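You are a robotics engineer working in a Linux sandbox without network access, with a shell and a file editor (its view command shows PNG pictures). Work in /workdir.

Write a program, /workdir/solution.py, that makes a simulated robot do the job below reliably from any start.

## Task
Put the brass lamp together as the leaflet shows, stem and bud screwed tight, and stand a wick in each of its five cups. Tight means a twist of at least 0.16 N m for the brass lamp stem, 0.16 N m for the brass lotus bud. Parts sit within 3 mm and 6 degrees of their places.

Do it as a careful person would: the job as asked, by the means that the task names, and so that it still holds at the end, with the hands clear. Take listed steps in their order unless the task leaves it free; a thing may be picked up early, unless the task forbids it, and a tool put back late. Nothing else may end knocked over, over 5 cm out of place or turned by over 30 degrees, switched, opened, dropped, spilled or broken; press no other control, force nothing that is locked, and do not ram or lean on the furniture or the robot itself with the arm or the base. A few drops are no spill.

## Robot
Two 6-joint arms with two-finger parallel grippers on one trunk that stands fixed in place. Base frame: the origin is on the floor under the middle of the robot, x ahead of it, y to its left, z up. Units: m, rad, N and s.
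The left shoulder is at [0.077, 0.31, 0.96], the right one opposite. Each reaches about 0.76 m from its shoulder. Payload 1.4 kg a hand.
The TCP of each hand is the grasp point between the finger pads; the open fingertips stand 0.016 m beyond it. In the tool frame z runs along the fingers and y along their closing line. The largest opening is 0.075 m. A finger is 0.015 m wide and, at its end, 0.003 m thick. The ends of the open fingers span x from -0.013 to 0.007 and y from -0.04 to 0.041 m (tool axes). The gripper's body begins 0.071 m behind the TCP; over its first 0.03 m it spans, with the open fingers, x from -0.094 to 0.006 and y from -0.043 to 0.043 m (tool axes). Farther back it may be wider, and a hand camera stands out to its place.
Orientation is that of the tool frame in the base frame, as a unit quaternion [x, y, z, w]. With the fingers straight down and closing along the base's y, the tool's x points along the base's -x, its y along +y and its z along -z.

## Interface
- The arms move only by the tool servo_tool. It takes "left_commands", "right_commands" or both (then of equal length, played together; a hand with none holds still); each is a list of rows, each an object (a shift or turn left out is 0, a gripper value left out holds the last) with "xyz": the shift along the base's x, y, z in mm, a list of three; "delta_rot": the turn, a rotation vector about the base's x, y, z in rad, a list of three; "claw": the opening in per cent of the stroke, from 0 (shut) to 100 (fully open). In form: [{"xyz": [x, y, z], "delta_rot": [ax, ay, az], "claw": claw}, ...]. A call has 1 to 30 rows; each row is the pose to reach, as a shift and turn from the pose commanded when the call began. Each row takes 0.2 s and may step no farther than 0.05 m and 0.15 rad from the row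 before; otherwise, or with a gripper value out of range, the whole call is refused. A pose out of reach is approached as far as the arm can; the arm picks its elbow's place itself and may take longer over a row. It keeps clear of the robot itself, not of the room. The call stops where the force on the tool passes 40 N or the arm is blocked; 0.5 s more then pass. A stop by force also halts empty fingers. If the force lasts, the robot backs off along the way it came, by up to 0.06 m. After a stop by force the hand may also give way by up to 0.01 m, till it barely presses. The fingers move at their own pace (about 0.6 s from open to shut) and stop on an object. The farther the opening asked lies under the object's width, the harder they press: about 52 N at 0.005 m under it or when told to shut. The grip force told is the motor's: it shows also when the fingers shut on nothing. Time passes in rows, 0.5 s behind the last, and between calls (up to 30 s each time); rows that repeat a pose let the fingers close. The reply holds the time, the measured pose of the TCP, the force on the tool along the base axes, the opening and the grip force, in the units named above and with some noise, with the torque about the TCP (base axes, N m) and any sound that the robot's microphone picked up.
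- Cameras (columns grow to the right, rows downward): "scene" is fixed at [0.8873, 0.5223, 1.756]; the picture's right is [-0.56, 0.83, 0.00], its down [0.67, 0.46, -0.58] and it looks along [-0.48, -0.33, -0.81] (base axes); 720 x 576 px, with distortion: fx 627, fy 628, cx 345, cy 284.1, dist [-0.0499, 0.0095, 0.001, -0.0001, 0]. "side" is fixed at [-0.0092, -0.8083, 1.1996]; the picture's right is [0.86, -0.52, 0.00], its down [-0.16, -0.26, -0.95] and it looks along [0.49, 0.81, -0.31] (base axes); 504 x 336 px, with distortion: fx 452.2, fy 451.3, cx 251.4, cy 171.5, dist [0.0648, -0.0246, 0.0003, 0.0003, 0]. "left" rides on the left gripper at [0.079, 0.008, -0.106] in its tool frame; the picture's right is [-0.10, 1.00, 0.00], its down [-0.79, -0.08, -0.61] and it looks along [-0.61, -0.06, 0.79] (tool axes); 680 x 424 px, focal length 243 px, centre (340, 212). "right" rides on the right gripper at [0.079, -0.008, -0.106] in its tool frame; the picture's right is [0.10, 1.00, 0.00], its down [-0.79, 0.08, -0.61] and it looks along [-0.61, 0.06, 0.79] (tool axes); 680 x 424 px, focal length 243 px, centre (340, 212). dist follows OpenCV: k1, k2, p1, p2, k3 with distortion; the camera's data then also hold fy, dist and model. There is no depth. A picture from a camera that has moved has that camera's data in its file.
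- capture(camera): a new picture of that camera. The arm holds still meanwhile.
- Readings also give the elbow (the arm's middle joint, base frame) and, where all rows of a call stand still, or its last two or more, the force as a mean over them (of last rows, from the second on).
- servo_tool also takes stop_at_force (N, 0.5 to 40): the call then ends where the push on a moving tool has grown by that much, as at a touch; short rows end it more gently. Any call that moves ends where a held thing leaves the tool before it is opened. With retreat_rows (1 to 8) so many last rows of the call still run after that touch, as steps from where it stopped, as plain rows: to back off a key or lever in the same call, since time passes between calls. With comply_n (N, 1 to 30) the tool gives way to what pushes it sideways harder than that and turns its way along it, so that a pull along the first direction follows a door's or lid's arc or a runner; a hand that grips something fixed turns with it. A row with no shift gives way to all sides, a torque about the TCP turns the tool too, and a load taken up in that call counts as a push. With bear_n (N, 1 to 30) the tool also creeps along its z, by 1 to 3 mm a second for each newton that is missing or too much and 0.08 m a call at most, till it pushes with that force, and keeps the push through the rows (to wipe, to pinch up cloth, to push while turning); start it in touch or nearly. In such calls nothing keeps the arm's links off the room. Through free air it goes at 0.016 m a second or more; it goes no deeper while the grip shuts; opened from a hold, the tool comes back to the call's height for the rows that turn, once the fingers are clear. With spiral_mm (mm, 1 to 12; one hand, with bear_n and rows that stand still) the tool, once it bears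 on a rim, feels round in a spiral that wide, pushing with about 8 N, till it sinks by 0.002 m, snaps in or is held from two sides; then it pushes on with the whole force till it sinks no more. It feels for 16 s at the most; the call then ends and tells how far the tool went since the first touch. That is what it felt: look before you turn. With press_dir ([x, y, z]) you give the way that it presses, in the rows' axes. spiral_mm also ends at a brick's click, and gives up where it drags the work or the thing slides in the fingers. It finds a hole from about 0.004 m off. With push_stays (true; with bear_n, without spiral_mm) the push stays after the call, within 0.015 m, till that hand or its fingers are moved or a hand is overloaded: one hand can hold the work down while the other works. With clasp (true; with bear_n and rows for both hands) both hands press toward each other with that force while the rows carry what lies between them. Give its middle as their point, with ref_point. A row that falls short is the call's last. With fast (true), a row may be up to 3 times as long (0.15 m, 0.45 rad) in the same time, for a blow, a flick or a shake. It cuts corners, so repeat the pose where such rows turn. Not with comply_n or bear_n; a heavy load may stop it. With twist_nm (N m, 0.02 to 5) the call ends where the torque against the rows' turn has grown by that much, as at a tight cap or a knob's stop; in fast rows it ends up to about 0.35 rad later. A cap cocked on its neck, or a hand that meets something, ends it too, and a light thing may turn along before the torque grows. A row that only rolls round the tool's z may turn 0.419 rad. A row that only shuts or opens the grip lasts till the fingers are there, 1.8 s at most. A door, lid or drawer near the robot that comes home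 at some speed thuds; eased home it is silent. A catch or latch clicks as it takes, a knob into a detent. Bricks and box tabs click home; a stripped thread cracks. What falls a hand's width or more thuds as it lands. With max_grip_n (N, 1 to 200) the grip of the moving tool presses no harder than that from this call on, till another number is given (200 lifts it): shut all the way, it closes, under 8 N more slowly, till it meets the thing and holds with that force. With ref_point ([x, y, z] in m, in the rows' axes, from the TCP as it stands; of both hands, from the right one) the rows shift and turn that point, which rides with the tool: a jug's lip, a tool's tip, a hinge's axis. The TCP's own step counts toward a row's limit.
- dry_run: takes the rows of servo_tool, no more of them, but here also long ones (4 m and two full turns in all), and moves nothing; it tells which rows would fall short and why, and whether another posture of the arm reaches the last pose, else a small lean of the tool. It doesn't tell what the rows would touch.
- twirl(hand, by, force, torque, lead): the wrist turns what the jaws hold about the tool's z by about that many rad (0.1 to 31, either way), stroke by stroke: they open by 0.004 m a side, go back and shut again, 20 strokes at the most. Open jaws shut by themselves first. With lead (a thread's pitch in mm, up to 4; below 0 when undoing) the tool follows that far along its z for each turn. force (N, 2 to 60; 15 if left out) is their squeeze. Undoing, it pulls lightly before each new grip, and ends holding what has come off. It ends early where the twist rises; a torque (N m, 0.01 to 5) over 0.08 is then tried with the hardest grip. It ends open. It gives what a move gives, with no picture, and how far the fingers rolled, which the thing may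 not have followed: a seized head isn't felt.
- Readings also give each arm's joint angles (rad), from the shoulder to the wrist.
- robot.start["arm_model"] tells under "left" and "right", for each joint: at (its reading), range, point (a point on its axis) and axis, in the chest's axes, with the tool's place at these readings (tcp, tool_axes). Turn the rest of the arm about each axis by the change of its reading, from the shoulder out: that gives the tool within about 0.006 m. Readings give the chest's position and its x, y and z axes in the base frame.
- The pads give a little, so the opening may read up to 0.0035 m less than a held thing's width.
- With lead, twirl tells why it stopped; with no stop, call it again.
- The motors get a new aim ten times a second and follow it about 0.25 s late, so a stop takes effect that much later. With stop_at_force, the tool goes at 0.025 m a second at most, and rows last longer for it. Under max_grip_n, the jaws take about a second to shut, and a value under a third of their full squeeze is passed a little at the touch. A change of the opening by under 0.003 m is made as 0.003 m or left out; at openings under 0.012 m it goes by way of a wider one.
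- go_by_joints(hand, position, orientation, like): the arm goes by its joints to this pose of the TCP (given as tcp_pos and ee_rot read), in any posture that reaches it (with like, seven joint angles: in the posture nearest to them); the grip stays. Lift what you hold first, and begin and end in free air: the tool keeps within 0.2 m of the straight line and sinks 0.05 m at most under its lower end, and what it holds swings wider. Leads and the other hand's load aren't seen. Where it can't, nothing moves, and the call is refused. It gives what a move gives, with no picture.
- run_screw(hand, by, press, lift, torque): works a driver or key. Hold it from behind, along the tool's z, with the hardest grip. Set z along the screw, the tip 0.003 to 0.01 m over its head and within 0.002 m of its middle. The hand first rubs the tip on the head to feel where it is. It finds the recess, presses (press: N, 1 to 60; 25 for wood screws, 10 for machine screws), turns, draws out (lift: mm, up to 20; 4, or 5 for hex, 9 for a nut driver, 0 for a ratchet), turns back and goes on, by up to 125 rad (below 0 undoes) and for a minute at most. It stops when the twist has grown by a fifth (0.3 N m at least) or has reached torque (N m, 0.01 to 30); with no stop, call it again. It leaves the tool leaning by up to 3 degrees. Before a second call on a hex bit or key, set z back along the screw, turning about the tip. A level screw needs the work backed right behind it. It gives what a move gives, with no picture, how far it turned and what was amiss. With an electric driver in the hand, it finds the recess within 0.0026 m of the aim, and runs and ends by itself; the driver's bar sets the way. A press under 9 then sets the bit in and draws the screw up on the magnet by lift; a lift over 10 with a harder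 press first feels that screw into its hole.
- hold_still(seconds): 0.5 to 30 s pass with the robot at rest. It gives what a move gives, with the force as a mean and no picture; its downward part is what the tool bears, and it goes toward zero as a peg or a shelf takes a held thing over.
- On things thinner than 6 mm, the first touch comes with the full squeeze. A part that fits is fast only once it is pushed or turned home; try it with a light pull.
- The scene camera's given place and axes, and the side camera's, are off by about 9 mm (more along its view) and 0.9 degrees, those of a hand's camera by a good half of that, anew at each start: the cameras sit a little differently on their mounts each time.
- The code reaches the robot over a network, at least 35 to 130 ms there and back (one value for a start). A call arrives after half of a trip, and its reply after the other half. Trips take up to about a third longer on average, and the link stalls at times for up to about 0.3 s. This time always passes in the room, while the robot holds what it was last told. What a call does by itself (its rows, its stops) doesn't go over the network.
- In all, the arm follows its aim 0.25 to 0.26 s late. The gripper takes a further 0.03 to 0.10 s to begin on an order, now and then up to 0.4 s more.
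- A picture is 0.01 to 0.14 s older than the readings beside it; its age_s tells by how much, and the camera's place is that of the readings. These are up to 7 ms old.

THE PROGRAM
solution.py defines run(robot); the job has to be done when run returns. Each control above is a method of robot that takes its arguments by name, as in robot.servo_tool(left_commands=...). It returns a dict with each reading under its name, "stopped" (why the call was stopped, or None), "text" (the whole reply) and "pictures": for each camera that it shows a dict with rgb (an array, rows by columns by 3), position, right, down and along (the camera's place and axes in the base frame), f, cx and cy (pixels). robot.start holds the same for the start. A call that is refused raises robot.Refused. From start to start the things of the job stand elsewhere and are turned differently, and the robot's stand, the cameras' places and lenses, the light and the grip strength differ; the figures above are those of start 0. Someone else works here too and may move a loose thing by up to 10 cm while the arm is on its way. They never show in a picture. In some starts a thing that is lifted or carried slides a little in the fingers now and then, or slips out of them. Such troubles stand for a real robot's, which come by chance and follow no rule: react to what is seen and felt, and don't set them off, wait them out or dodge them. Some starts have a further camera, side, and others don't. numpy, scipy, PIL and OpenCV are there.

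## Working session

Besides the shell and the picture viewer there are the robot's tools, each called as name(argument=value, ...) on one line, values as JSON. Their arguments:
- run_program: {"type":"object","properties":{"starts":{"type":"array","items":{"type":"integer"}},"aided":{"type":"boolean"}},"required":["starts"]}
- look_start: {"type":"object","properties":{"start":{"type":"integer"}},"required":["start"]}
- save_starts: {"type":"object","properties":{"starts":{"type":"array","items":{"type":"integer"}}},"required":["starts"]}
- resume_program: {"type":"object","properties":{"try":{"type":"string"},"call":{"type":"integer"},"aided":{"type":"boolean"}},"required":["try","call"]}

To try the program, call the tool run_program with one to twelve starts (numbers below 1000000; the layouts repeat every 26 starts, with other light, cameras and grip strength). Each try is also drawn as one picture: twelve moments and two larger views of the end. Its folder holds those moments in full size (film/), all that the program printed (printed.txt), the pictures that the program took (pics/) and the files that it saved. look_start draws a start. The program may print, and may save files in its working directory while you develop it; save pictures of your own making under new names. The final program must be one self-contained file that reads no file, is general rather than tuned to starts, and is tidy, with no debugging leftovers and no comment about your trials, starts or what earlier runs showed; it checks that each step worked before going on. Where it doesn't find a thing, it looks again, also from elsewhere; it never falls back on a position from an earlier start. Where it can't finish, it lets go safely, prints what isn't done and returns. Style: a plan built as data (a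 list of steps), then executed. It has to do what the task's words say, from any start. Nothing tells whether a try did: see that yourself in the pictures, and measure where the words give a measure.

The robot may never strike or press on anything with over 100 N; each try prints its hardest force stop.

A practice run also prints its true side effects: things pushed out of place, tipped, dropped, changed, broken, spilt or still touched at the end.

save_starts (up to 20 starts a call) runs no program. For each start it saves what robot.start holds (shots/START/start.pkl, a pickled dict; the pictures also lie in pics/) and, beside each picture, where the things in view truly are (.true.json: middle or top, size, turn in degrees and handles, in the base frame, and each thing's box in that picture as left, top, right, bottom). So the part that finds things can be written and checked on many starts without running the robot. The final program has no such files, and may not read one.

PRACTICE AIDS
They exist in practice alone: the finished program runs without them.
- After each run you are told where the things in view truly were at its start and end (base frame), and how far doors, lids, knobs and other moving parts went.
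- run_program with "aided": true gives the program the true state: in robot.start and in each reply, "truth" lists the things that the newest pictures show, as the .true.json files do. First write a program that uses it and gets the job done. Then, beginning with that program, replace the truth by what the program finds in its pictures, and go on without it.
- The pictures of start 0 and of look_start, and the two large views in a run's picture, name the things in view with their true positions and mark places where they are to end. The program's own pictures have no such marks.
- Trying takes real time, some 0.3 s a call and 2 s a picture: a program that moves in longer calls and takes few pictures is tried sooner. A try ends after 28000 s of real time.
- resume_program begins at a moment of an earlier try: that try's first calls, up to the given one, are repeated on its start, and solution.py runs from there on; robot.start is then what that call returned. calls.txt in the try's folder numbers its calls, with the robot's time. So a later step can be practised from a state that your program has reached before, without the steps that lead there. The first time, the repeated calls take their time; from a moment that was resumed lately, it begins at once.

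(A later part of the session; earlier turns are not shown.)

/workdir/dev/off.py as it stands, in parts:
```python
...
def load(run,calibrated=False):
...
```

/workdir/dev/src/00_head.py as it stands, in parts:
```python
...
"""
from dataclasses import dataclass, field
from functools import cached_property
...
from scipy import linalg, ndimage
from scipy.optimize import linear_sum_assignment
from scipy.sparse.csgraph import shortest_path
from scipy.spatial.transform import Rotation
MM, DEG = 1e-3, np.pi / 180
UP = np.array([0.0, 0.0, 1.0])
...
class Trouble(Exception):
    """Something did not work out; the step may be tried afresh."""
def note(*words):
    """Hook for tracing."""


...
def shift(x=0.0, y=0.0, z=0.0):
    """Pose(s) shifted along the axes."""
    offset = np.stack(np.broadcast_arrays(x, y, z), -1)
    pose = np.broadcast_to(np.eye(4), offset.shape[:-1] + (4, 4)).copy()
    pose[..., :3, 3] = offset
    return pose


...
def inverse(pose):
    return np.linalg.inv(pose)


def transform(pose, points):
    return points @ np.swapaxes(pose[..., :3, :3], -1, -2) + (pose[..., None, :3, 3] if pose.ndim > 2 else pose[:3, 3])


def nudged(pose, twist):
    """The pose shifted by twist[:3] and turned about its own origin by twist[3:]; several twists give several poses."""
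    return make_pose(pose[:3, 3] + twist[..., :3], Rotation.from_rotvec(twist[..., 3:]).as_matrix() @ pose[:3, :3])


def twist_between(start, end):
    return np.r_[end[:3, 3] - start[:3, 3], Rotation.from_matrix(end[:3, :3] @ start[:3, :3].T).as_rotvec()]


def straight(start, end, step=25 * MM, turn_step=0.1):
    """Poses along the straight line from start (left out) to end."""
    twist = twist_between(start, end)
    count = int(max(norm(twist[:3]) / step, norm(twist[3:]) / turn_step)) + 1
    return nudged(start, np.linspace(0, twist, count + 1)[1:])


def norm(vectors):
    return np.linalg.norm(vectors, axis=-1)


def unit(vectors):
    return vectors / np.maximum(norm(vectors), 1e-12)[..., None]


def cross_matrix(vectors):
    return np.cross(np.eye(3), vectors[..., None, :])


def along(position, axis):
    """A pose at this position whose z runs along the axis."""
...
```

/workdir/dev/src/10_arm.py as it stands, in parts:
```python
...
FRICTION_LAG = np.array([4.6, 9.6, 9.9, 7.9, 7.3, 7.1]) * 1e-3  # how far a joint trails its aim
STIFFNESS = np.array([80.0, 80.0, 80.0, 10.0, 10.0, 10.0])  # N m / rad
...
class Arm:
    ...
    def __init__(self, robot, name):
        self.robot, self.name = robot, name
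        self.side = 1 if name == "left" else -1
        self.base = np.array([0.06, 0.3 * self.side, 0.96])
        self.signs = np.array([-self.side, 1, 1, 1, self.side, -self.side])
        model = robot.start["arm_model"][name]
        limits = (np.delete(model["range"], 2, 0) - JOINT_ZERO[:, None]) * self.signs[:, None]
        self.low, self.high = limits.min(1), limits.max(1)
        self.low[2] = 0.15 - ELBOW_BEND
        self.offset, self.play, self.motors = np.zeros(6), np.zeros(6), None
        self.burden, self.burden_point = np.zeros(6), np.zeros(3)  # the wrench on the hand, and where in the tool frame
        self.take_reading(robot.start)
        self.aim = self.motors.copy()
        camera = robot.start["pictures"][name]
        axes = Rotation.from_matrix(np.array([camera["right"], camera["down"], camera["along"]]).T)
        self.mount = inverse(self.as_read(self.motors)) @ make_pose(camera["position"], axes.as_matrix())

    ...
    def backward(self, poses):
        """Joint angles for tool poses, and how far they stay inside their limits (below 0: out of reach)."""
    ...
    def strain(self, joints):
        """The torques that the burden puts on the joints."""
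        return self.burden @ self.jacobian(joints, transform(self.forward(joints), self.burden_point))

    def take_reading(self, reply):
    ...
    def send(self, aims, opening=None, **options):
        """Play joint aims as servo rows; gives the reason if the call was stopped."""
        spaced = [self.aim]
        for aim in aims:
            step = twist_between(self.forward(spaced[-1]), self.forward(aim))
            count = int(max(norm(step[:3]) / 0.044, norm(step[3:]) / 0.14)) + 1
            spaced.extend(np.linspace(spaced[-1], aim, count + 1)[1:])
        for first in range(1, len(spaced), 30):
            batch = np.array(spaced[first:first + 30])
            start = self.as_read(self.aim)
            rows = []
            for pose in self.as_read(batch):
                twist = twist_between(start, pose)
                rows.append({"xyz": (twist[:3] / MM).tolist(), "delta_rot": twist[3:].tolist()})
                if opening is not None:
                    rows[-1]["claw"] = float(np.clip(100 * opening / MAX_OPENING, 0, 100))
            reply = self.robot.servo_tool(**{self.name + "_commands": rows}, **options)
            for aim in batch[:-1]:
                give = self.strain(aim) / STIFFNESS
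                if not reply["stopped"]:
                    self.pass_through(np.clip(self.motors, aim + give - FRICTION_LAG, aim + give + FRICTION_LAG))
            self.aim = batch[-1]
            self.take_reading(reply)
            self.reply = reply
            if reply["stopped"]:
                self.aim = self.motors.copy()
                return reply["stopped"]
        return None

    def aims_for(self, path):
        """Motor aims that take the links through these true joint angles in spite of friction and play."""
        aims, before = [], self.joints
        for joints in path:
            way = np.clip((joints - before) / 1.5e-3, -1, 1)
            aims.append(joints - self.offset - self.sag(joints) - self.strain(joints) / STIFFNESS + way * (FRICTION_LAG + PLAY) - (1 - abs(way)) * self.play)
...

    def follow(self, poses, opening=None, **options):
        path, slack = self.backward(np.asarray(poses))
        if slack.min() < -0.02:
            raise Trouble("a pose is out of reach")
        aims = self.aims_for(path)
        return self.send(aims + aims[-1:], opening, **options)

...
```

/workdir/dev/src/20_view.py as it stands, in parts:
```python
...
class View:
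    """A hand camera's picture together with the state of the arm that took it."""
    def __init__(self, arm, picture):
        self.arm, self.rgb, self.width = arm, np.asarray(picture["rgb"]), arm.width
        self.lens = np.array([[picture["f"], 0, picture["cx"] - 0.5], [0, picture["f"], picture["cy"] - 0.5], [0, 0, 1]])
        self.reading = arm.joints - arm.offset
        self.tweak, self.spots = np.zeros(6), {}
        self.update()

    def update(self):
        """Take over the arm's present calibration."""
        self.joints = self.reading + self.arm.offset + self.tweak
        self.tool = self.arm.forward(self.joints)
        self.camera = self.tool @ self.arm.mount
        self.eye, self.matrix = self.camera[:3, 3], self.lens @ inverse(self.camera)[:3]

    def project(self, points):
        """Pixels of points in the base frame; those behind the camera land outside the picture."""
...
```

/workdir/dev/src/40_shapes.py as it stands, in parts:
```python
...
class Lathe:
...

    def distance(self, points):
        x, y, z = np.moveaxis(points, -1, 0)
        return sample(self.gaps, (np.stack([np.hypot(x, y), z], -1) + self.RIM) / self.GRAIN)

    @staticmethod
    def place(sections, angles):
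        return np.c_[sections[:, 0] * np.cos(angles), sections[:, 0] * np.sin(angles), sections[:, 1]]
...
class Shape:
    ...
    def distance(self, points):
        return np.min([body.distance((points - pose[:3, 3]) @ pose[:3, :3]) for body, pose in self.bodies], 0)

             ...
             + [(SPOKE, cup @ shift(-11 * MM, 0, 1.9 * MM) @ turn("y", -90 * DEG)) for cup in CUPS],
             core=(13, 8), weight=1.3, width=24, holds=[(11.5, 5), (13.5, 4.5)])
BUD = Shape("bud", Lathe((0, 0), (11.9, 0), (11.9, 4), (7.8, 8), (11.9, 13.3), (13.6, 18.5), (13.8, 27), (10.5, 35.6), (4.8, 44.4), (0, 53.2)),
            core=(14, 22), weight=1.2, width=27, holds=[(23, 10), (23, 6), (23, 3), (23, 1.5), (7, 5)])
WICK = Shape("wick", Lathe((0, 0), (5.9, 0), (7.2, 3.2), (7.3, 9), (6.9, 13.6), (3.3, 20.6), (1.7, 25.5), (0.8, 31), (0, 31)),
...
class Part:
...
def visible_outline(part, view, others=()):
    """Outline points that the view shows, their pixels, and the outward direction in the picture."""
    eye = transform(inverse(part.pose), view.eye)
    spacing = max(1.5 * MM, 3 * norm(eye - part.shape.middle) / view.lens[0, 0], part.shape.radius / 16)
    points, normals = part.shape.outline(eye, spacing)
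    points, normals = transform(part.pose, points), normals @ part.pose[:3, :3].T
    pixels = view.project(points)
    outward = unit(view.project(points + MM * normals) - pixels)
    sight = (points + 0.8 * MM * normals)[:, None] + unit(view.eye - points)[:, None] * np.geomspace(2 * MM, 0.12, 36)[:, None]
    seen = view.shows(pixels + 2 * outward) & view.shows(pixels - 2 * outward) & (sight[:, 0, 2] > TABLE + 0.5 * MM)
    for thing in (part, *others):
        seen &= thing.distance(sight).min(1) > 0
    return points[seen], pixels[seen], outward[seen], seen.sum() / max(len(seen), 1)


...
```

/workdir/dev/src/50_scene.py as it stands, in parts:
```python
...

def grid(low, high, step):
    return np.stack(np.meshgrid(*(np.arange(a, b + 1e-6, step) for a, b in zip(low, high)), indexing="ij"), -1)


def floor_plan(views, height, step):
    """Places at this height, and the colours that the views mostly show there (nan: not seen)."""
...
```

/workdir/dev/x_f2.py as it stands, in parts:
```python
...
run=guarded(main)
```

```bash
cd /workdir/dev && cat build.py harness.py xlib.py x_survey.py pl.py dry.py; cat off.py; ls; ls ../runs
```

```text
import sys,glob,base64,pickle,zlib
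# build.py [harness.py] [state.pkl]  -> solution.py
src=''.join(open(f).read() for f in sorted(glob.glob('/workdir/dev/src/*.py')))
open('/workdir/dev/lamp.py','w').write(src)
if len(sys.argv)>1 and sys.argv[1]!='lib':
    src+='\n'+open('/workdir/dev/harness.py').read()
    if len(sys.argv)>2: src+='\nSTATE=%r\n'%base64.b85encode(zlib.compress(open(sys.argv[2],'rb').read())).decode()
    src+='\n'+open('/workdir/dev/xlib.py').read()+'\n'+open(sys.argv[1]).read()
if len(sys.argv)<2 or sys.argv[1]!='lib': open('/workdir/solution.py','w').write(src)
import pickle,base64,zlib,traceback,time as _time
np.set_printoptions(precision=4,suppress=True,linewidth=220)
_OUT=open('out.txt','w'); _VIEWS=[]; _CALLS=[]
def note(*w):
    print('[%d]'%len(_CALLS),*w,file=_OUT); _OUT.flush()
_vi=View.__init__
def _vinit(s,arm,pic):
    _vi(s,arm,pic); s.id=len(_VIEWS)
    _VIEWS.append(dict(hand=arm.name,pic={k:pic[k] for k in('f','cx','cy')},png=cv2.imencode('.png',np.asarray(pic['rgb']))[1],reading=s.reading.copy(),width=s.width,offset=arm.offset.copy(),mount=arm.mount.copy(),call=len(_CALLS)))
View.__init__=_vinit
class Spy:
    def __init__(s,r): s.r=r; s.start=r.start; s.Refused=r.Refused; s.truth=r.start.get('truth')
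    def __getattr__(s,n):
        def f(**k):
            o=getattr(s.r,n)(**k)
            if o.get('truth'): s.truth=o['truth']
            _CALLS.append((n,k,{a:b for a,b in o.items() if a!='pictures'}))
            return o
        return f
def dump(robot):
    pickle.dump(dict(views=_VIEWS,calls=_CALLS,start={k:v for k,v in robot.start.items() if k!='pictures'},cams={h:{k:v for k,v in p.items() if k!='rgb'} for h,p in robot.start.get('pictures',{}).items()}),open('log.pkl','wb'))
def guarded(fn):
    def run(robot):
        r=Spy(robot)
        try: fn(r)
        except BaseException: note(traceback.format_exc()); print('EXC')
        finally: dump(r)
    return run
_POINTS={}
class _P(pickle.Pickler):
    def persistent_id(s,o):
        if isinstance(o,(Spy,)) or type(o).__name__=='Fake': return 'robot'
        if isinstance(o,Shape): return o.name
        if isinstance(o,View): return 'view'
    def reducer_override(s,o):
        if isinstance(o,type) and globals().get(o.__name__) is o: return (eval,('_G[%r]'%o.__name__,))
        return NotImplemented
def freeze(state):
    import io;b=io.BytesIO();_P(b).dump(state);return b.getvalue()
def thaw(blob,robot):
    import io,builtins;builtins._G=globals()
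    u=pickle.Unpickler(io.BytesIO(blob));u.persistent_load=lambda k:robot if k=='robot' else None if k=='view' else globals()[k.upper()]
    return u.load()
def restore(robot): return thaw(zlib.decompress(base64.b85decode(STATE)),robot)
def checkpoint(name,state):
    note('checkpoint',name);open('state_%s_%d.pkl'%(name,len(_CALLS)),'wb').write(freeze(state))
def go(a,T,**k): return a.follow(straight(a.pose,T,.04,.13),**k)
def slow(a,T,step=.005,**k): return a.follow(straight(a.pose,T,step,.05),**k)
def gpose(part,h,az,tilt,depth=0): return shift(*transform(part.pose,np.array([0,0,h])))@turn('z',az)@turn('y',-tilt)@FINGERS_DOWN@shift(z=-depth)
def head(a,p): return np.arctan2(*(p[:2]-a.base[:2])[::-1])
def claw(a,w,n=1,**k): a.send([a.aim]*n,w,**k)
def rep(a,tag,T=None):
    note(tag,'pos',a.pose[:3,3],'err',None if T is None else twist_between(T,a.pose)*1e3,'lag',((a.aim-a.motors+a.strain(a.joints)/STIFFNESS)*1e3).round(1),'F',a.force,'M',a.moment,'w',a.width,a.reply[a.name+'_grip_force'],a.reply['stopped'],[l for l in a.reply['text'].split('\n') if l and not l.startswith(('left','right','chest','time','stops so'))])
def settle(a,T,tag='settle'):
    e=twist_between(T,a.pose)*1e3;n=len(_CALLS);a.settle(T);note(tag,e.round(1),'->',(twist_between(T,a.pose)*1e3).round(1),len(_CALLS)-n)
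def refit(p,vs,doubt=(.004,.004,.001,.002,.002,.1),others=()):
    b=p.pose.copy();fit_outline(p,vs,doubt,others);note('refit',p.shape.name,(twist_between(b,p.pose)*1e3).round(1),'match %.2f'%p.match,'view',[v.id for v in vs])
def raw(a,name,**k):
    r=getattr(a.robot,name)(**k);a.take_reading(r);a.reply=r;return r

def bear(a,w,n=3,torque=0):
    b=a.strain(a.joints);a.burden=np.array([0,0,-w,0,0,torque]);a.send(np.linspace(a.aim,a.aim-(a.strain(a.joints)-b)/STIFFNESS,n+1)[1:])
def weigh(a):
    base=a.aim.copy();ms=[]
    for s in(1,-1):
        a.send([base+s*2*FRICTION_LAG]*2+[base]*2);ms.append(a.motors.copy())
    lag=base-np.mean(ms,0);col=a.jacobian(a.joints,transform(a.pose,a.burden_point))[2]/STIFFNESS
    w=(col/FRICTION_LAG)@(lag/FRICTION_LAG)/norm(col/FRICTION_LAG)**2
    note('weigh',w.round(2),'per joint',(lag/col)[1:4].round(2),'rest',((lag-w*col)*1e3).round(1),'band',((ms[0]-ms[1])*500).round(1));a.burden[2]=-w;return w
def tool_over(grip,base,z,az):
    d=inverse(grip)[:2,2] if norm(inverse(grip)[:2,2])>.1 else -inverse(grip)[:2,0]
    return base@shift(z=z)@turn('z',az-np.arctan2(d[1],d[0]))@inverse(grip)
def about(c,ang): return shift(*c)@turn('z',ang)@shift(*-c)
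def prep(a,tag,grip,base):
    p=inverse(base)@a.pose@grip
    note(tag,'xyz',(p[:3,3]*1e3).round(1),'tilt',(p[:2,2]*1e3).round(0),'yaw %.2f'%np.arctan2(p[1,0],p[0,0]),'lag',((a.aim-a.motors+a.strain(a.joints)/STIFFNESS)*1e3).round(0),'F',a.force,'M',a.moment,'w',a.width,[l for l in a.reply['text'].split('\n') if l and not l.startswith(('left','right','chest','time','stops so'))])
SURVEY = {  # x, y, z, heading, lean, roll
    "right": [(0.33, -0.47, 0.97, -0.3, 0.3, 0.0), (0.37, -0.45, 0.88, 0.2, 0.25, 0.0), (0.28, -0.30, 1.04, 0.0, 0.6, 0.0),
              (0.40, -0.30, 0.96, 0.0, 0.1, 1.2), (0.52, -0.27, 0.95, 0.0, 0.25, 0.0), (0.43, -0.17, 0.98, 1.0, 0.35, 0.0),
              (0.27, -0.17, 0.95, 0.1, 0.05, 0.0), (0.38, -0.08, 0.96, 0.6, 0.15, -1.1), (0.47, -0.08, 0.955, 0.1, 0.3, 0.0),
              (0.35, 0.06, 0.97, 0.8, 0.3, 0.0)],
    "left": [(0.27, 0.28, 1.06, -0.1, 0.6, 0.0), (0.42, 0.2, 1.06, -0.2, 0.5, 0.0), (0.30, 0.10, 0.96, -0.2, 0.1, 0.0),
             (0.38, 0.06, 0.96, -0.6, 0.15, 1.1), (0.46, 0.05, 0.96, -0.1, 0.3, 0.0), (0.38, -0.03, 0.98, -1.2, 0.4, 0.0),
             (0.33, -0.04, 0.95, -0.8, 0.15, -0.9)]}
def main(robot):
    arms={h:Arm(robot,h) for h in('left','right')}
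    park=lambda a:a.follow(straight(a.pose,tool_pose(.22,.36*a.side,1.0,0,.1),.04,.13))
    park(arms['right'])
    for h in('left','right'):
        a=arms[h]
        for s in SURVEY[h]:
            T=tool_pose(*s);a.follow(straight(a.pose,T,.04,.12));a.look()
        if h=='left': park(a)
    a.follow(straight(a.pose,tool_pose(.3,-.2,1.0,0,.1),.04,.12))
    a.follow(straight(a.pose,tool_pose(.33,-.47,.88,-1.,-.1),.04,.12))
    for w in(.075,.045,.02,0):
        a.send([a.aim]*5,w);a.look()
run=guarded(main)
from off import *
L,arms,V=load('007_start8');A=list(arms.values())
MATX={}
def scene_of(n,rng):
    T=truth(n);ring=[t for t in T if 'lamp ring' in t[0]][0];yaw=(ring[2]+90)*DEG*(n!=12);stem=[t for t in T if 'lamp stem' in t[0]][0]
    B=shift(*stem[1][:2],BOARD)@turn('z',yaw)@shift(-.07,.115);S=Scene(B,shift(round((B[0,3]+.125-.03)/.05)*.05+.03,B[1,3]));S.parts=[]
    for nm,c,y,t in T:
        sh=[s for k,s in SH.items() if nm.endswith(k) and('lamp' in nm or 'brass' in nm or 'cotton' in nm)]
        if not sh: continue
        sh=sh[0]
        if sh is RING: S.parts.append(Part(sh,shift(*(c-[.0044*np.cos(yaw)*-1,0,.008]))@turn('z',yaw)));continue
        if t<3: S.parts.append(Part(sh,shift(*c)@shift(*-sh.middle)));continue
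        cand=[Part(sh,along(c,(np.sin(t*DEG)*np.cos(h),np.sin(t*DEG)*np.sin(h),np.cos(t*DEG)))@shift(*-sh.middle)) for h in rng.permutation(np.arange(0,360,10))*DEG]
        pen=np.array([min(S.distance(p.skin,S.parts).min(),-.0015) for p in cand]);S.parts.append(cand[pen.argmax()])
    S.mind_leaflet([p for p in S.parts if p.shape is FOOT][0]);return S
def lean(pose,part): l=inverse(part)@pose;return int(round(np.arctan2(-l[2,0],-l[2,2])/DEG))
def one(n,move=None):
    S=scene_of(n,np.random.default_rng(n));g=lambda s:[p for p in S.parts if p.shape is s];foot=g(FOOT)[0];o='%2d'%n;t=time.time()
    if move: o+=move(S,foot)
    def carry(p,goal):
        s=' |'+p.shape.name[0]
        for k in range(3):
            r=plan_route(A,S,p,goal)
            if not np.isfinite(r.cost): s+='!!!';break
            s+=' %s%d%s:%.1f'%(r.arm.name[0].upper(),lean(r.take,p.pose),'ax'*int(r.width>.04),r.cost)
            p.pose=r.goal
            if any(r.goal is q for q in goal): break
        p.pose=goal.pop(int(np.argmin([norm(q[:3,3]-p.pose[:3,3]) for q in goal])));return s
    for sh,h in((DISH,42),(STEM,56),(RING,155),(BUD,171)):
        p=g(sh)[0];o+=carry(p,[foot.pose@shift(z=h*MM)])
        if sh in(STEM,BUD):
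            c,a,ps=plan_strokes(A,S,p);o+=' (none)' if a is None else ' (%s%d x%d)'%(a.name[0].upper(),lean(ps[0],p.pose),10*len(ps)-10)
    cups=list(g(RING)[0].pose@CUPS@shift(z=.0045));W=g(WICK)
    for w in sorted(W,key=lambda w:(w.tilt<1,w.middle[1])):
        tl=w.tilt/DEG;o+=carry(w,cups)+('[%d]'%tl if tl>3 else '')
    return o+' t%.0f'%(time.time()-t)
if __name__=='__main__':
    from multiprocessing import Pool
    for o in Pool(2).imap(one,[int(a) for a in sys.argv[1:]] or range(26)): print(o)
# run solution.py against a purely kinematic robot (no pictures) to catch silly errors
import sys,os,pickle,numpy as np;sys.path.insert(0,'/workdir');os.chdir('/tmp')
import solution as S
class R:
    Refused=RuntimeError;start={}
    def __getattr__(s,n): return lambda **k:{'stopped':None,'text':'','pictures':{h:dict(rgb=np.full((424,680,3),99,np.uint8),f=243,cx=340,cy=212) for h in('left','right')},'left_grip_force':0,'right_grip_force':0}
def tr(s,r): s.motors=s.aim.copy();s.force=s.moment=np.zeros(3)
S.Arm.take_reading=tr;S.fit_outline=lambda *a,**k:None
S.run(R());print(''.join(l for l in open('out.txt') if l[0]!='[' or 'Trace' in l)[-1500:])
# offline helpers: rebuild arms and views from a run's log
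import sys,pickle,glob,json,time
sys.path.insert(0,'/workdir/dev')
import lamp
from lamp import *
np.set_printoptions(precision=3,suppress=True,linewidth=200)
class Fake:
    def __init__(s,start): s.start=start
def load(run,calibrated=False):
    L=pickle.load(open(f'/workdir/runs/{run}/log.pkl','rb'))
    st=dict(L['start']);st['pictures']=L['cams']
    rob=Fake(st);arms={h:Arm(rob,h) for h in('left','right')}
    V=[]
    for i,d in enumerate(L['views']):
        a=arms[d['hand']]
        v=View(a,dict(d['pic'],rgb=cv2.imdecode(d['png'],1)));v.reading=d['reading'];v.width=d['width'];v.id=i;v.call=d['call'];V.append(v)
        if calibrated: a.offset=d['offset'].copy();a.mount=d['mount'].copy()
    return L,arms,V
def save(name,rgb): cv2.imwrite(f'/workdir/v/{name}.png',np.ascontiguousarray(rgb[...,::-1] if rgb.ndim==3 else rgb))
def tile(ims,cols):
    h=max(i.shape[0] for i in ims);w=max(i.shape[1] for i in ims)
    ims=[cv2.copyMakeBorder(i if i.ndim==3 else np.dstack([i]*3),0,h-i.shape[0]+2,0,w-i.shape[1]+2,0) for i in ims]
    while len(ims)%cols: ims.append(np.zeros_like(ims[0]))
    return np.vstack([np.hstack(ims[i:i+cols]) for i in range(0,len(ims),cols)])
def truth(n):
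    out=[];on=False
    for l in open('/workdir/layouts.txt'):
        if l.startswith('=='): on=int(l.split()[1])==n%26
        elif on:
            nm=l[3:26].strip();c=eval(l[l.index('('):l.index(')')+1]);r=l[l.index(')')+1:]
            r=r[r.index(']')+1:].split() if ']' in r else ['0','0']
            out.append((nm,np.array(c),float(r[0]),float(r[1])))
    return out
import os
RUNS=['006_start4','006_start6']+sorted(os.path.basename(r) for r in glob.glob('/workdir/runs/007*'))
def num(run): return int(run.split('start')[1])
def loadc(run):
    L,arms,V=load(run);c=pickle.load(open(f'/workdir/dev/cal_{run}.pkl','rb'))
    for h,a in arms.items(): a.offset,a.mount=c[0][h]
    for v,t in zip(V,c[1]): v.tweak=t
    for v in V: v.update()
    return L,arms,V
SH={s.name:s for s in(FOOT,DISH,STEM,RING,BUD,WICK)}
def true_parts(n):
    out=[]
    for nm,c,yaw,tilt in truth(n):
        for k,s in SH.items():
            if k in nm and 'switch' not in nm:
                out.append(Part(s,shift(*c)@turn('z',yaw*DEG)@turn('x',tilt*DEG)@shift(*-s.middle)))
    return out
def draw(part,v,others=(),size=220,pad=1.25):
    pts,px,out,_=visible_outline(part,v,others);c=v.project(part.middle)
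    R=max(abs(v.project(transform(part.pose,part.shape.skin))-c).max()*pad,8);s=size/2/R
    im=cv2.warpAffine(v.rgb,np.array([[s,0,size/2-s*c[0]],[0,s,size/2-s*c[1]]]),(size,size),flags=cv2.INTER_CUBIC)
    for p in px: cv2.circle(im,tuple(np.int32(((p-c)*s+size/2)*16)),14,(0,0,255),-1,cv2.LINE_AA,4)
    cv2.putText(im,'%d %.2f'%(getattr(v,'id',0),part.match),(2,12),0,.4,(255,0,0));return im
def hz():
    src=open('/workdir/dev/harness.py').read();src=src[src.index('_POINTS={}'):];g=vars(lamp);g['Spy']=Fake;g['pickle']=pickle;exec(src,g);return g['freeze'],g['thaw']
def loadr(run,state):
    L=pickle.load(open(f'/workdir/runs/{run}/log.pkl','rb'));S=hz()[1](open(state,'rb').read(),None);arms=S[0];V=[]
    for i,d in enumerate(L['views']):
        a=arms[d['hand']];v=View(a,dict(d['pic'],rgb=cv2.imdecode(d['png'],1)));v.reading=d['reading'];v.width=d['width'];v.id=i;v.call=d['call'];v.update();V.append(v)
    return L,S,V
def crop(v,c,R,size=300):
    c=v.project(c);s=size/2/R
    return cv2.warpAffine(v.rgb,np.array([[s,0,size/2-s*c[0]],[0,s,size/2-s*c[1]]]),(size,size),flags=cv2.INTER_CUBIC)
def axial(part,v,rmax,z0,z1,s=6,over=True):
    "picture resampled on the plane through the part's axis that faces the camera; profile drawn on the right half"
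    e=transform(inverse(part.pose),v.eye);b=np.arctan2(e[1],e[0])+np.pi/2
    r,z=np.meshgrid(np.arange(-rmax,rmax,1/s),np.arange(z1,z0,-1/s))
    px=v.project(transform(part.pose,np.dstack([r*np.cos(b),r*np.sin(b),z]).reshape(-1,3)*MM)).reshape(r.shape+(2,))
    im=cv2.remap(v.rgb,px.astype(np.float32),None,cv2.INTER_CUBIC)
    pts=part.shape.outline(e,.5*MM)[0];n=np.array([e[0],e[1],0]);q=(e+(pts-e)*((e@n)/((e-pts)@n))[:,None])/MM
    for x,y in zip(q[:,0]*np.cos(b)+q[:,1]*np.sin(b),q[:,2]):
        if over: cv2.circle(im,(int((x+rmax)*s*16),int((z1-y)*s*16)),9,(0,0,255),-1,cv2.LINE_AA,4)
    for y in range(int(np.ceil(z0/10)*10),int(z1),10): cv2.putText(im,'-%d'%y,(0,int((z1-y)*s)+4),0,.35,(255,255,255))
    return im
axial.py
ba.py
ba2.py
ba3.py
ba_004_start15.pkl
ba_004_start4.pkl
base.py
build.py
cal0.py
cal1.py
cal2.py
cal_006_start12.pkl
cal_006_start4.pkl
cal_006_start6.pkl
cal_007_start0.pkl
cal_007_start1.pkl
cal_007_start12.pkl
cal_007_start14.pkl
cal_007_start17.pkl
cal_007_start2.pkl
cal_007_start25.pkl
cal_007_start3.pkl
cal_007_start5.pkl
cal_007_start7.pkl
cal_007_start8.pkl
cal_007_start9.pkl
det.py
det14.pkl
det_006_start4.pkl
det_006_start6.pkl
det_007_start0.pkl
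det_007_start1.pkl
det_007_start12.pkl
det_007_start14.pkl
det_007_start17.pkl
det_007_start2.pkl
det_007_start25.pkl
det_007_start3.pkl
det_007_start5.pkl
det_007_start7.pkl
det_007_start8.pkl
det_007_start9.pkl
dry.py
fing.py
fing2.py
fing_data.pkl
fing_fit.pkl
fit.py
fit2.py
fric.py
glob2.py
glob3.py
glob4.py
glob5.py
glob_fit.py
harness.py
kfit.py
kin.py
lamp.py
mk8.py
mont.py
obs_004_start15.pkl
obs_004_start4.pkl
off.py
pba_004_start15.pkl
pba_004_start4.pkl
pl.py
prof.py
prof_bud.pkl
prof_dish.pkl
prof_foot.pkl
prof_ring.pkl
prof_stem.pkl
prof_wick.pkl
s8.pkl
src
t1.py
t2.py
t3.py
t4.py
t5.py
t6.py
t7.py
t8.py
t9.py
vs_truth.py
x_c2.py
x_close.py
x_f1.py
x_f2.py
x_m1.py
x_m2.py
x_m3.py
x_m4.py
x_survey.py
xlib.py
003_start4
004_start15
004_start4
005_start4
006_start0
006_start1
006_start12
006_start14
006_start17
006_start2
006_start25
006_start3
006_start4
006_start6
006_start7
006_start9
007_start0
007_start1
007_start12
007_start14
007_start17
007_start2
007_start25
007_start3
007_start5
007_start7
007_start8
007_start9
008_start8
009_start8
010_start8
011_start8
012_start8
013_start8
014_start8
015_start8
016_start8
```

View /workdir/start0/pics/000_scene.png

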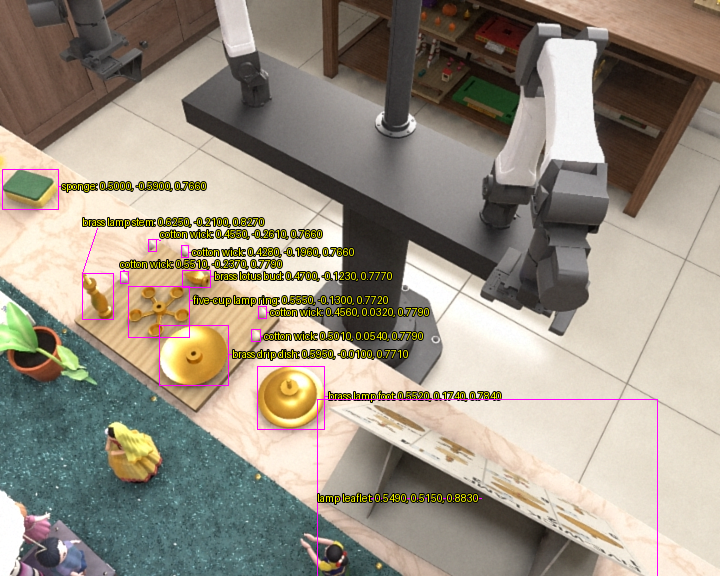

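```bash
cd /workdir && cat layouts.txt | head -80; cat dev/det.py; cat dev/x_f2.py; ls runs/016_start8 runs/007_start8; cat runs/016_start8/calls.txt | tail -5
```

```text
== 0 [0.8873, 0.5223, 1.756] True
   brass drip dish        (0.595, -0.01, 0.771) [0.12, 0.12, 0.014] -90.0 0 [0.764, 0.778]
   brass lamp foot        (0.552, 0.174, 0.784) [0.116, 0.116, 0.068] -66.0 0 [0.75, 0.818]
   brass lamp stem        (0.625, -0.21, 0.827) [0.027, 0.027, 0.127] -90.0 0 [0.764, 0.891]
   brass lotus bud        (0.47, -0.123, 0.777) [0.027, 0.027, 0.053] -165.0 90 [0.761, 0.793]
   cotton wick            (0.428, -0.196, 0.766) [0.015, 0.015, 0.031] -43.0 0 [0.75, 0.781]
   cotton wick            (0.455, -0.261, 0.766) [0.015, 0.015, 0.031] -61.0 0 [0.75, 0.781]
   cotton wick            (0.456, 0.032, 0.779) [0.015, 0.015, 0.031] 176.0 0 [0.764, 0.795]
   cotton wick            (0.501, 0.054, 0.779) [0.015, 0.015, 0.031] 169.0 0 [0.764, 0.795]
   cotton wick            (0.551, -0.237, 0.779) [0.015, 0.015, 0.031] -89.0 0 [0.764, 0.795]
   five-cup lamp ring     (0.555, -0.13, 0.772) [0.114, 0.111, 0.016] -90.0 0 [0.764, 0.78]
   lamp leaflet           (0.549, 0.515, 0.883) [0.42, 0.193, 0.265] -85.0 0 [0.75, 1.015]
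   sponge                 (0.5, -0.59, 0.766) None None None None
== 1 [0.8085, 0.7877, 1.5723] True
   brass drip dish        (0.445, 0.04, 0.771) [0.12, 0.12, 0.014] -90.0 0 [0.764, 0.778]
   brass lamp foot        (0.459, 0.229, 0.784) [0.116, 0.116, 0.068] -135.0 0 [0.75, 0.818]
   brass lamp stem        (0.475, -0.16, 0.827) [0.027, 0.027, 0.127] -90.0 0 [0.764, 0.891]
   brass lotus bud        (0.496, -0.1, 0.777) [0.027, 0.027, 0.053] -88.0 90 [0.761, 0.793]
   carousel switch        (0.624, -0.379, 0.802) None None None None
   cotton wick            (0.276, -0.171, 0.766) [0.015, 0.015, 0.031] 171.0 0 [0.75, 0.781]
   cotton wick            (0.291, 0.124, 0.766) [0.015, 0.015, 0.031] 138.0 0 [0.75, 0.781]
   cotton wick            (0.338, 0.105, 0.779) [0.015, 0.015, 0.031] 17.0 0 [0.764, 0.795]
   cotton wick            (0.362, -0.001, 0.779) [0.015, 0.015, 0.031] 75.0 0 [0.764, 0.795]
   cotton wick            (0.401, -0.219, 0.756) [0.015, 0.015, 0.031] 12.0 94 [0.746, 0.767]
   five-cup lamp ring     (0.406, -0.08, 0.772) [0.114, 0.111, 0.016] -90.0 0 [0.764, 0.78]
   lamp parts board       (0.405, -0.045, 0.762) [0.31, 0.23, 0.025] -90.0 0 [0.75, 0.775]
   lights switch          (0.625, -0.426, 0.802) None None None None
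   speed dial             (0.625, -0.493, 0.813) None None None None
   sponge                 (0.35, -0.54, 0.766) None None None None
   yellow sari doll       (0.642, 0.101, 0.841) [0.085, 0.075, 0.17] 90.0 0 [0.756, 0.926]
== 2 [0.8728, -0.5902, 1.4981] True
   brass drip dish        (0.474, 0.059, 0.771) [0.12, 0.12, 0.014] 9.0 0 [0.764, 0.778]
   brass lamp foot        (0.429, 0.253, 0.784) [0.116, 0.116, 0.068] -159.0 0 [0.75, 0.818]
   brass lamp stem        (0.475, -0.16, 0.827) [0.027, 0.027, 0.127] -90.0 0 [0.764, 0.891]
   brass lotus bud        (0.542, -0.12, 0.769) [0.027, 0.027, 0.053] -10.0 96 [0.748, 0.789]
   carousel switch        (0.624, -0.379, 0.802) None None None None
   cotton wick            (0.335, 0.121, 0.766) [0.015, 0.015, 0.031] -48.0 0 [0.75, 0.781]
   cotton wick            (0.35, -0.209, 0.766) [0.015, 0.015, 0.031] -38.0 0 [0.75, 0.781]
   cotton wick            (0.376, 0.066, 0.779) [0.015, 0.015, 0.031] 57.0 0 [0.764, 0.795]
   cotton wick            (0.383, -0.227, 0.756) [0.015, 0.015, 0.031] 156.0 99 [0.744, 0.768]
   cotton wick            (0.438, -0.161, 0.779) [0.015, 0.015, 0.031] -15.0 0 [0.764, 0.795]
   five-cup lamp ring     (0.406, -0.08, 0.772) [0.114, 0.111, 0.016] -90.0 0 [0.764, 0.78]
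   lamp parts board       (0.405, -0.045, 0.762) [0.31, 0.23, 0.025] -90.0 0 [0.75, 0.775]
   lights switch          (0.625, -0.426, 0.802) None None None None
   speed dial             (0.625, -0.493, 0.813) None None None None
   sponge                 (0.35, -0.54, 0.766) None None None None
   yellow sari doll       (0.642, 0.101, 0.841) [0.085, 0.075, 0.17] 90.0 0 [0.756, 0.926]
== 3 [1.0056, 0.7029, 1.4388] True
   brass drip dish        (0.491, -0.112, 0.771) [0.12, 0.12, 0.014] -91.0 0 [0.764, 0.778]
   brass lamp foot        (0.436, 0.069, 0.784) [0.116, 0.116, 0.068] -51.0 0 [0.75, 0.818]
   brass lamp stem        (0.518, -0.313, 0.827) [0.027, 0.027, 0.127] -91.0 0 [0.764, 0.891]
   brass lotus bud        (0.576, -0.293, 0.765) [0.027, 0.027, 0.053] -53.0 112 [0.738, 0.791]
   cotton wick            (0.311, -0.112, 0.757) [0.015, 0.015, 0.031] 90.0 91 [0.746, 0.768]
   cotton wick            (0.365, -0.244, 0.779) [0.015, 0.015, 0.031] -140.0 0 [0.764, 0.795]
   cotton wick            (0.39, -0.15, 0.779) [0.015, 0.015, 0.031] 149.0 0 [0.764, 0.795]
   cotton wick            (0.403, -0.102, 0.779) [0.015, 0.015, 0.031] -156.0 0 [0.764, 0.795]
   cotton wick            (0.572, -0.228, 0.766) [0.015, 0.015, 0.031] -173.0 0 [0.75, 0.781]
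   five-cup lamp ring     (0.45, -0.232, 0.772) [0.114, 0.111, 0.016] -91.0 0 [0.764, 0.78]
   lamp leaflet           (0.429, 0.401, 0.883) [0.42, 0.193, 0.265] -92.0 0 [0.75, 1.015]
   lamp parts board       (0.45, -0.197, 0.762) [0.31, 0.23, 0.025] -91.0 0 [0.75, 0.775]
   small potted plant     (0.673, -0.264, 0.825) [0.225, 0.105, 0.138] -90.0 0 [0.756, 0.894]
   swing switch           (0.674, -0.435, 0.802) None None None None
   umbrella switch        (0.674, -0.482, 0.802) None None None None
== 4 [-0.0812, 0.8986, 1.4848] True
   brass drip dish        (0.49, 0.0, 0.771) [0.12, 0.12, 0.014] -93.0 0 [0.764, 0.778]
   brass lamp foot        (0.422, 0.216, 0.784) [0.116, 0.116, 0.068] 169.0 0 [0.75, 0.818]
   brass lamp stem        (0.509, -0.202, 0.827) [0.027, 0.027, 0.127] -93.0 0 [0.764, 0.891]
   brass lotus bud        (0.568, -0.18, 0.763) [0.027, 0.027, 0.053] 10.0 90 [0.747, 0.779]
   cotton wick            (0.309, 0.003, 0.757) [0.015, 0.015, 0.031] 85.0 91 [0.746, 0.768]
   cotton wick            (0.34, -0.241, 0.766) [0.015, 0.015, 0.031] 40.0 0 [0.75, 0.781]
   cotton wick            (0.34, -0.132, 0.779) [0.015, 0.015, 0.031] -79.0 0 [0.764, 0.795]
   cotton wick            (0.399, 0.025, 0.779) [0.015, 0.015, 0.031] -59.0 0 [0.764, 0.795]
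   cotton wick            (0.433, -0.262, 0.757) [0.015, 0.015, 0.031] 177.0 91 [0.747, 0.766]
   five-cup lamp ring     (0.444, -0.118, 0.772) [0.114, 0.111, 0.016] -93.0 0 [0.764, 0.78]
   lamp parts board       (0.446, -0.083, 0.762) [0.31, 0.23, 0.025] -93.0 0 [0.75, 0.775]
   sponge                 (0.4, -0.59, 0.766) None None None None
== 5 [0.9064, 1.0254, 1.5002] True
   brass drip dish        (0.462, 0.134, 0.771) [0.12, 0.12, 0.014] 102.0 0 [0.764, 0.778]
   brass lamp foot        (0.385, 0.302, 0.784) [0.116, 0.116, 0.068] -128.0 0 [0.75, 0.818]
   brass lamp stem        (0.474, -0.097, 0.827) [0.027, 0.027, 0.127] -93.0 0 [0.764, 0.891]
from off import *
def one(run):
    L,arms,V=loadc(run);V=V[:17];log=[];lamp.note=lambda *w:log.append(' '.join(map(str,w)));t=time.time()
    B=find_board(V);S=Scene(B);x,y=S.origin;ts=[time.time()-t]
    for sh,n in((FOOT,1),(DISH,1),(RING,1),(STEM,1),(BUD,1),(WICK,5)):
        t=time.time();S.parts+=search(sh,V,S.places_for(sh,(x-.17,y-.3),(x+.17,y+.37)),S,n);ts.append(time.time()-t)
    T=true_parts(num(run));pairs=[(p,min([q for q in T if q.shape is p.shape],key=lambda q:norm(q.middle-p.middle))) for p in S.parts]
    use=[(p,q) for p,q in pairs if p.shape is not RING and norm(p.middle-q.middle)<.04]
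    A=np.array([p.middle for p,q in use]);Bq=np.array([q.middle for p,q in use]);a,b=A[:,0]+1j*A[:,1],Bq[:,0]+1j*Bq[:,1];r=((b-b.mean())*(a-a.mean()).conj()).sum();r/=abs(r)
    f=lambda m:(m[0]+1j*m[1]-a.mean())*r+b.mean()
    o='%s t%s yaw %.1f shift %s board %s %.1f n=%d\n   '%(run[9:],np.round(ts),np.angle(r)/DEG,((A-Bq).mean(0)*1e3).round(0),np.round(f(B[:2,3]),3),(np.arctan2(B[1,0],B[0,0])+np.angle(r))/DEG,len(S.parts))
    res=[]
    for p,q in pairs:
        e=f(p.middle)-(q.middle[0]+1j*q.middle[1]);o+=' %s%.2f(%.0f,%.0f,%.0f;%.0f)'%(p.shape.name[0],p.match,e.real*1e3,e.imag*1e3,(p.middle-q.middle)[2]*1e3,np.arccos(min(1,p.pose[:3,2]@q.pose[:3,2]))/DEG)
    pickle.dump([(p.shape.name,p.pose,p.match) for p in S.parts]+[('board',B,0)],open(f'det_{run}.pkl','wb'))
    return o,log
if __name__=='__main__':
    from multiprocessing import Pool
    runs=[r for r in RUNS if len(sys.argv)<2 or str(num(r)) in sys.argv[1:]]
    for o,log in Pool(2).map(one,runs):
        print(o)
        if len(runs)<3: print('\n'.join(log))
def main(robot):
    arms,P=restore(robot)[:2];r,l=arms['right'],arms['left'];a=r
    go(r,tool_pose(.3,-.3,1.0,0,.2));go(r,tool_pose(.47,-.40,.92,-.2,.8),opening=.04)
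    for p in(50,58,68,85):
        T=tool_pose(.47,-.40,.9,-.2,p*DEG);go(a,T);c=(T@a.mount)[2,3]-T[2,3];T[2,3]=TABLE+.045-c;go(a,shift(z=.02)@T);slow(a,T,.004)
        o=[]
        for k in range(1,12):
            a.follow([shift(z=-.002*(2*k-1))@T,shift(z=-.004*k)@T]);o.append('%.0f/%.0f'%(((a.pose@a.mount)[2,3]-TABLE)*1e3,(a.pose[2,3]-TABLE)*1e3))
        note(p,' '.join(o));go(a,tool_pose(.47,-.40,.9,-.2,p*DEG))
    go(r,tool_pose(.42,-.12,.97,1.2,.9));go(l,tool_pose(.40,.06,.97,0,.2))
    r.look();go(l,tool_pose(.36,.06,.95,0,.2));r.look();go(l,tool_pose(.42,.10,.93,0.6,0,1.0));r.look()
    checkpoint('e',(arms,P))
run=guarded(main)
runs/007_start8:
calls.txt
film
film.png
log.pkl
out.txt
pics
printed.txt
solution.py

runs/016_start8:
calls.txt
film
film.png
log.pkl
out.txt
pics
printed.txt
solution.py
81 112.0 s servo_tool
82 113.2 s servo_tool
83 114.7 s servo_tool
84 116.1 s servo_tool
85 117.1 s servo_tool
```

```bash
cd /workdir/dev && cp -r src src_bak1 && cat x_m4.py | head -40; python3 - <<'E'
import pickle
L=pickle.load(open('/workdir/runs/013_start8/log.pkl','rb'))
print(L['calls'][5][2].keys()); print(L['calls'][5][2]['text'])
print(L['start'].keys())
import glob
for f in sorted(glob.glob('/workdir/runs/0*/log.pkl')):
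    try: L=pickle.load(open(f,'rb'))
    except Exception as e: continue
    s={c[2].get('stopped') for c in L['calls']}-{None}
    if s: print(f,s)
    t=[c[2]['truth'] for c in L['calls'] if c[2].get('truth')]
    if t: last=(f,t[-1][:2])
print(last)
E
python3 -c "
from off import *
L,arms,V=load('007_start8')
for a in arms.values(): print(a.low,a.high,a.motors)"
```

```text
def main(robot):
    arms,P,grip=restore(robot);r,l=arms['right'],arms['left'];g=lambda s:[p for p in P if p.shape is s][0];a=l
    foot,dish,stem=g(FOOT),g(DISH),g(STEM)
    foot.pose=shift(0,-.002)@foot.pose;stem.pose=foot.pose@shift(z=.0595)
    az=head(a,foot.middle);G=lambda d,dz=0:gpose(stem,.092+dz,az+d,15*DEG,.004)
    go(a,tool_pose(.30,.22,1.0,-.3,.5),opening=.045);go(a,G(0,.06));v=a.look();go(a,G(1.5,.06));refit(stem,[v,a.look()],(.003,.003,.002,.002,.002,.1));stem.pose=shift(*stem.pose[:3,3]);base=stem.pose@shift(z=-.0595)
    go(r,tool_pose(.31,.0,.87,1.0,1.1));r.look()
    go(a,G(1.7,.06));slow(a,G(1.7),.01);total=0
    for s in range(10):
        a.burden[:]=0;settle(a,G(1.7));claw(a,0);grip=inverse(a.pose)@stem.pose;a.burden_point=grip[:3,3];a.burden[2]=1.5
        for k in range(4):
            ds=1.7-.6*(k+np.linspace(.2,1,5));a.follow([G(d) for d in ds]);total+=.6;prep(a,'turn %.1f'%total,grip,base)
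        stem.pose[2,3]=(a.pose@grip)[2,3]
        bear(a,0);claw(a,.04);r.look();a.follow([G(d) for d in np.linspace(-.7,1.7,20)])
    checkpoint('tight',(arms,P,grip))
run=guarded(main)
dict_keys(['stopped', 'text', 'time', 'left_tcp_pos', 'left_ee_rot', 'left_ft_force', 'left_moment', 'left_grip_width', 'left_grip_force', 'left_joint angles', 'left_elbow', 'right_tcp_pos', 'right_ee_rot', 'right_ft_force', 'right_moment', 'right_grip_width', 'right_grip_force', 'right_joint angles', 'right_elbow', "right joints allow a turn about the tool's z of", 'chest position', 'chest axes'])
time: 168.2
left_tcp_pos: [0.4124, 0.1764, 0.9679]
left_ee_rot: [-0.532, 0.839, 0.06, 0.097]
left_ft_force: [-2.9, 1.1, -1.3]
left_moment: [-0.06, 0.01, -0.04]
left_grip_width: 0.0449
left_grip_force: 0.1
left_joint angles: [0.323, 0.384, 0.0, 1.391, 1.335, 1.798, 1.45]
left_elbow: [0.1729, 0.262, 1.2051]
right_tcp_pos: [0.3114, 0.0065, 0.8792]
right_ee_rot: [-0.415, 0.733, 0.258, 0.473]
right_ft_force: [0.5, -0.3, 0.7]
right_moment: [-0.04, 0.08, -0.07]
right_grip_width: 0.0499
right_grip_force: 0.1
right_joint angles: [0.822, 0.105, 0.0, 2.635, -0.73, 1.396, -0.099]
right_elbow: [0.0921, -0.2649, 1.2232]
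right joints allow a turn about the tool's z of: [2.094, -1.92]
chest position: [0.0001, -0.0, 0.96]
chest axes: [[1.0, 0.0, 0.0], [0.0, 1.0, 0.0], [0.0, 0.0, 1.0]]
dict_keys(['stopped', 'text', 'time', 'left_tcp_pos', 'left_ee_rot', 'left_ft_force', 'left_moment', 'left_grip_width', 'left_grip_force', 'left_joint angles', 'left_elbow', 'right_tcp_pos', 'right_ee_rot', 'right_ft_force', 'right_moment', 'right_grip_width', 'right_grip_force', 'right_joint angles', 'right_elbow', 'chest position', 'chest axes', 'taken', 'arm_model'])
[-3.019 -1.536 -1.181 -3.107 -1.536 -2.059] [ 2.583  2.059  1.484 -0.035  1.536  2.059] [-0.5    0.196  0.055 -0.255  0.003 -0.496]
[-2.583 -1.536 -1.181 -3.107 -1.536 -2.059] [ 3.019  2.059  1.484 -0.035  1.536  2.059] [-0.626  0.081  0.195 -0.279 -0.012 -0.623]Traceback (most recent call last):
  File "<stdin>", line 9, in <module>
TypeError: list indices must be integers or slices, not str
```

```bash
cd /workdir/dev && python3 - <<'E'
import re
def sub(f,a,b,n=1):
    s=open(f).read(); assert s.count(a)>=1,(f,a); open(f,'w').write(s.replace(a,b) if n==0 else s.replace(a,b,n))
f='src/00_head.py'
sub(f,'from scipy.optimize import linear_sum_assignment\n','')
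sub(f,'from dataclasses import dataclass, field','from copy import copy\nfrom dataclasses import dataclass')
sub(f,'''def cross_matrix(vectors):
    return np.cross(np.eye(3), vectors[..., None, :])


''','''def grid(low, high, step):
    return np.stack(np.meshgrid(*(np.arange(a, b + 1e-6, step) for a, b in zip(low, high)), indexing="ij"), -1)


''')
f='src/10_arm.py'
s=open(f).read()
s=s[:s.index('    def follow(self')]+'''    def run(self, path, opening=None):
        """Move through these true joint angles."""
        aims = self.aims_for(path)
        self.send(aims + aims[-1:], opening)

    def follow(self, poses):
        path, slack = self.backward(np.asarray(poses))
        if slack.min() < -0.02:
            raise Trouble("a pose is out of reach")
        self.run(path)

    def approach(self, goal, back, tolerance=0.8 * MM):
        """Come straight onto the goal from this far back, again if need be; gives the pose that had to be asked for."""
        asked = goal
        for share in (1, 0.3, 0.3):
            start = shift(*share * back) @ asked
            self.follow([*straight(self.pose, start, 10 * MM), *straight(start, asked, 4 * MM)])
            miss = twist_between(self.pose, goal)
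            note("approach", (miss * 1e3).round(1))
            if norm(miss[:3]) > 9 * MM:
                raise Trouble("the hand is blocked")
            asked = nudged(asked, miss)
            if norm(miss[:3]) < tolerance:
                break
        return asked

    def grip(self, opening, force=200):
        self.send([self.aim], opening, max_grip_n=force)

    def bear(self, weight):
        """Brace the arm, where it is, for this downward force on the hand."""
        self.burden = np.r_[-weight * UP, 0, 0, 0]
        self.send([self.motors - self.strain(self.joints) / STIFFNESS])

    def look(self):
        self.picture = self.robot.capture(camera=self.name)["pictures"][self.name]
        return View(self, self.picture)
'''
open(f,'w').write(s)
sub(f,'''        self.take_reading(robot.start)
        self.aim = self.motors.copy()
        camera = robot.start["pictures"][name]
''','''        self.held = None  # the part in the hand, with its pose in the tool frame
        self.take_reading(robot.start)
        self.aim, self.moves_since_stop = self.motors.copy(), 50
        camera = self.picture = robot.start["pictures"][name]
''')
sub(f,'''        """Play joint aims as servo rows; gives the reason if the call was stopped."""''','''        """Play joint aims as servo rows."""''')
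sub(f,'''            self.reply = reply
            if reply["stopped"]:
                self.aim = self.motors.copy()
                return reply["stopped"]
        return None
''','''            if reply["stopped"]:
                self.aim, self.moves_since_stop = self.motors.copy(), 0
                raise Trouble("the arm was stopped: " + reply["stopped"])

    def trim(self, way):
        """A stop leaves the commanded pose a little unsure; learn it from where a free move has ended."""
        self.moves_since_stop += 1
        surplus = self.motors - self.aim - self.strain(self.joints) / STIFFNESS + np.sign(way) * FRICTION_LAG
        self.aim = self.aim + (abs(way) > 0.05) * np.clip(surplus, -0.02, 0.02) / self.moves_since_stop
''')
f='src/20_view.py'
sub(f,'''        self.tweak, self.spots = np.zeros(6), {}
        self.update()
''','''        self.tweak, self.spots, self.held = np.zeros(6), {}, arm.held
        self.update()

    def as_from(self, joints):
        """The same picture, as if the arm had stood at these angles."""
        view = copy(self)
        view.reading = joints - self.arm.offset
        view.update()
        return view
''')
sub(f,'''self.lens @ inverse(self.camera)[:3]
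''','''self.lens @ inverse(self.camera)[:3]
        self.load = [self.held.moved(self.tool)] if self.held else []
''')
f='src/40_shapes.py'
sub(f,'''    def distance(self, points):
        return self.shape.distance(transform(inverse(self.pose), points))
''','''    def distance(self, points):
        return self.shape.distance(transform(inverse(self.pose), points))

    def moved(self, by):
        return Part(self.shape, by @ self.pose, self.match)
''')
sub(f,'''    for thing in (part, *others):
        seen &= thing.distance(sight).min(1) > 0
''','''    for thing in (part, *others, *(held for held in view.load if held.shape is not part.shape)):
        if norm(np.cross(thing.middle - view.eye, unit(part.middle - view.eye))) < thing.shape.reach + part.shape.reach:
            seen[seen] = thing.distance(sight[seen]).min(1, initial=1) > 0
''')
sub(f,'weight=1.3, width=24','weight=1.45, width=24')
sub(f,'weight=1.2, width=27','weight=1.3, width=27')
f='src/50_scene.py'
sub(f,'''def grid(low, high, step):
    return np.stack(np.meshgrid(*(np.arange(a, b + 1e-6, step) for a, b in zip(low, high)), indexing="ij"), -1)


''','')
E
grep -n "along(" src/*.py; python3 - <<'E'
import pickle,glob
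for f in sorted(glob.glob('/workdir/runs/0*/log.pkl')):
    try:
        L=pickle.load(open(f,'rb'));s={c[2].get('stopped') for c in L['calls']}-{None}
    except Exception as e: continue
    if s: print(f,s)
    t=[c[2]['truth'] for c in L['calls'] if c[2].get('truth')]
    if t: last=(f,t[-1][:2])
print(last)
E
```

```text
src/00_head.py:95:def along(position, axis):
/workdir/runs/010_start8/log.pkl {'stopped in row 9 (right hand): the force on the tool passed its limit at 46 N (the readings are from after the stop); the commanded pose is now the measured one', 'stopped in row 8 (right hand): the force on the tool passed its limit at 40 N (the readings are from after the stop); the commanded pose is now the measured one'}Traceback (most recent call last):
  File "<stdin>", line 9, in <module>
NameError: name 'last' is not defined. Did you mean: 'list'?
```

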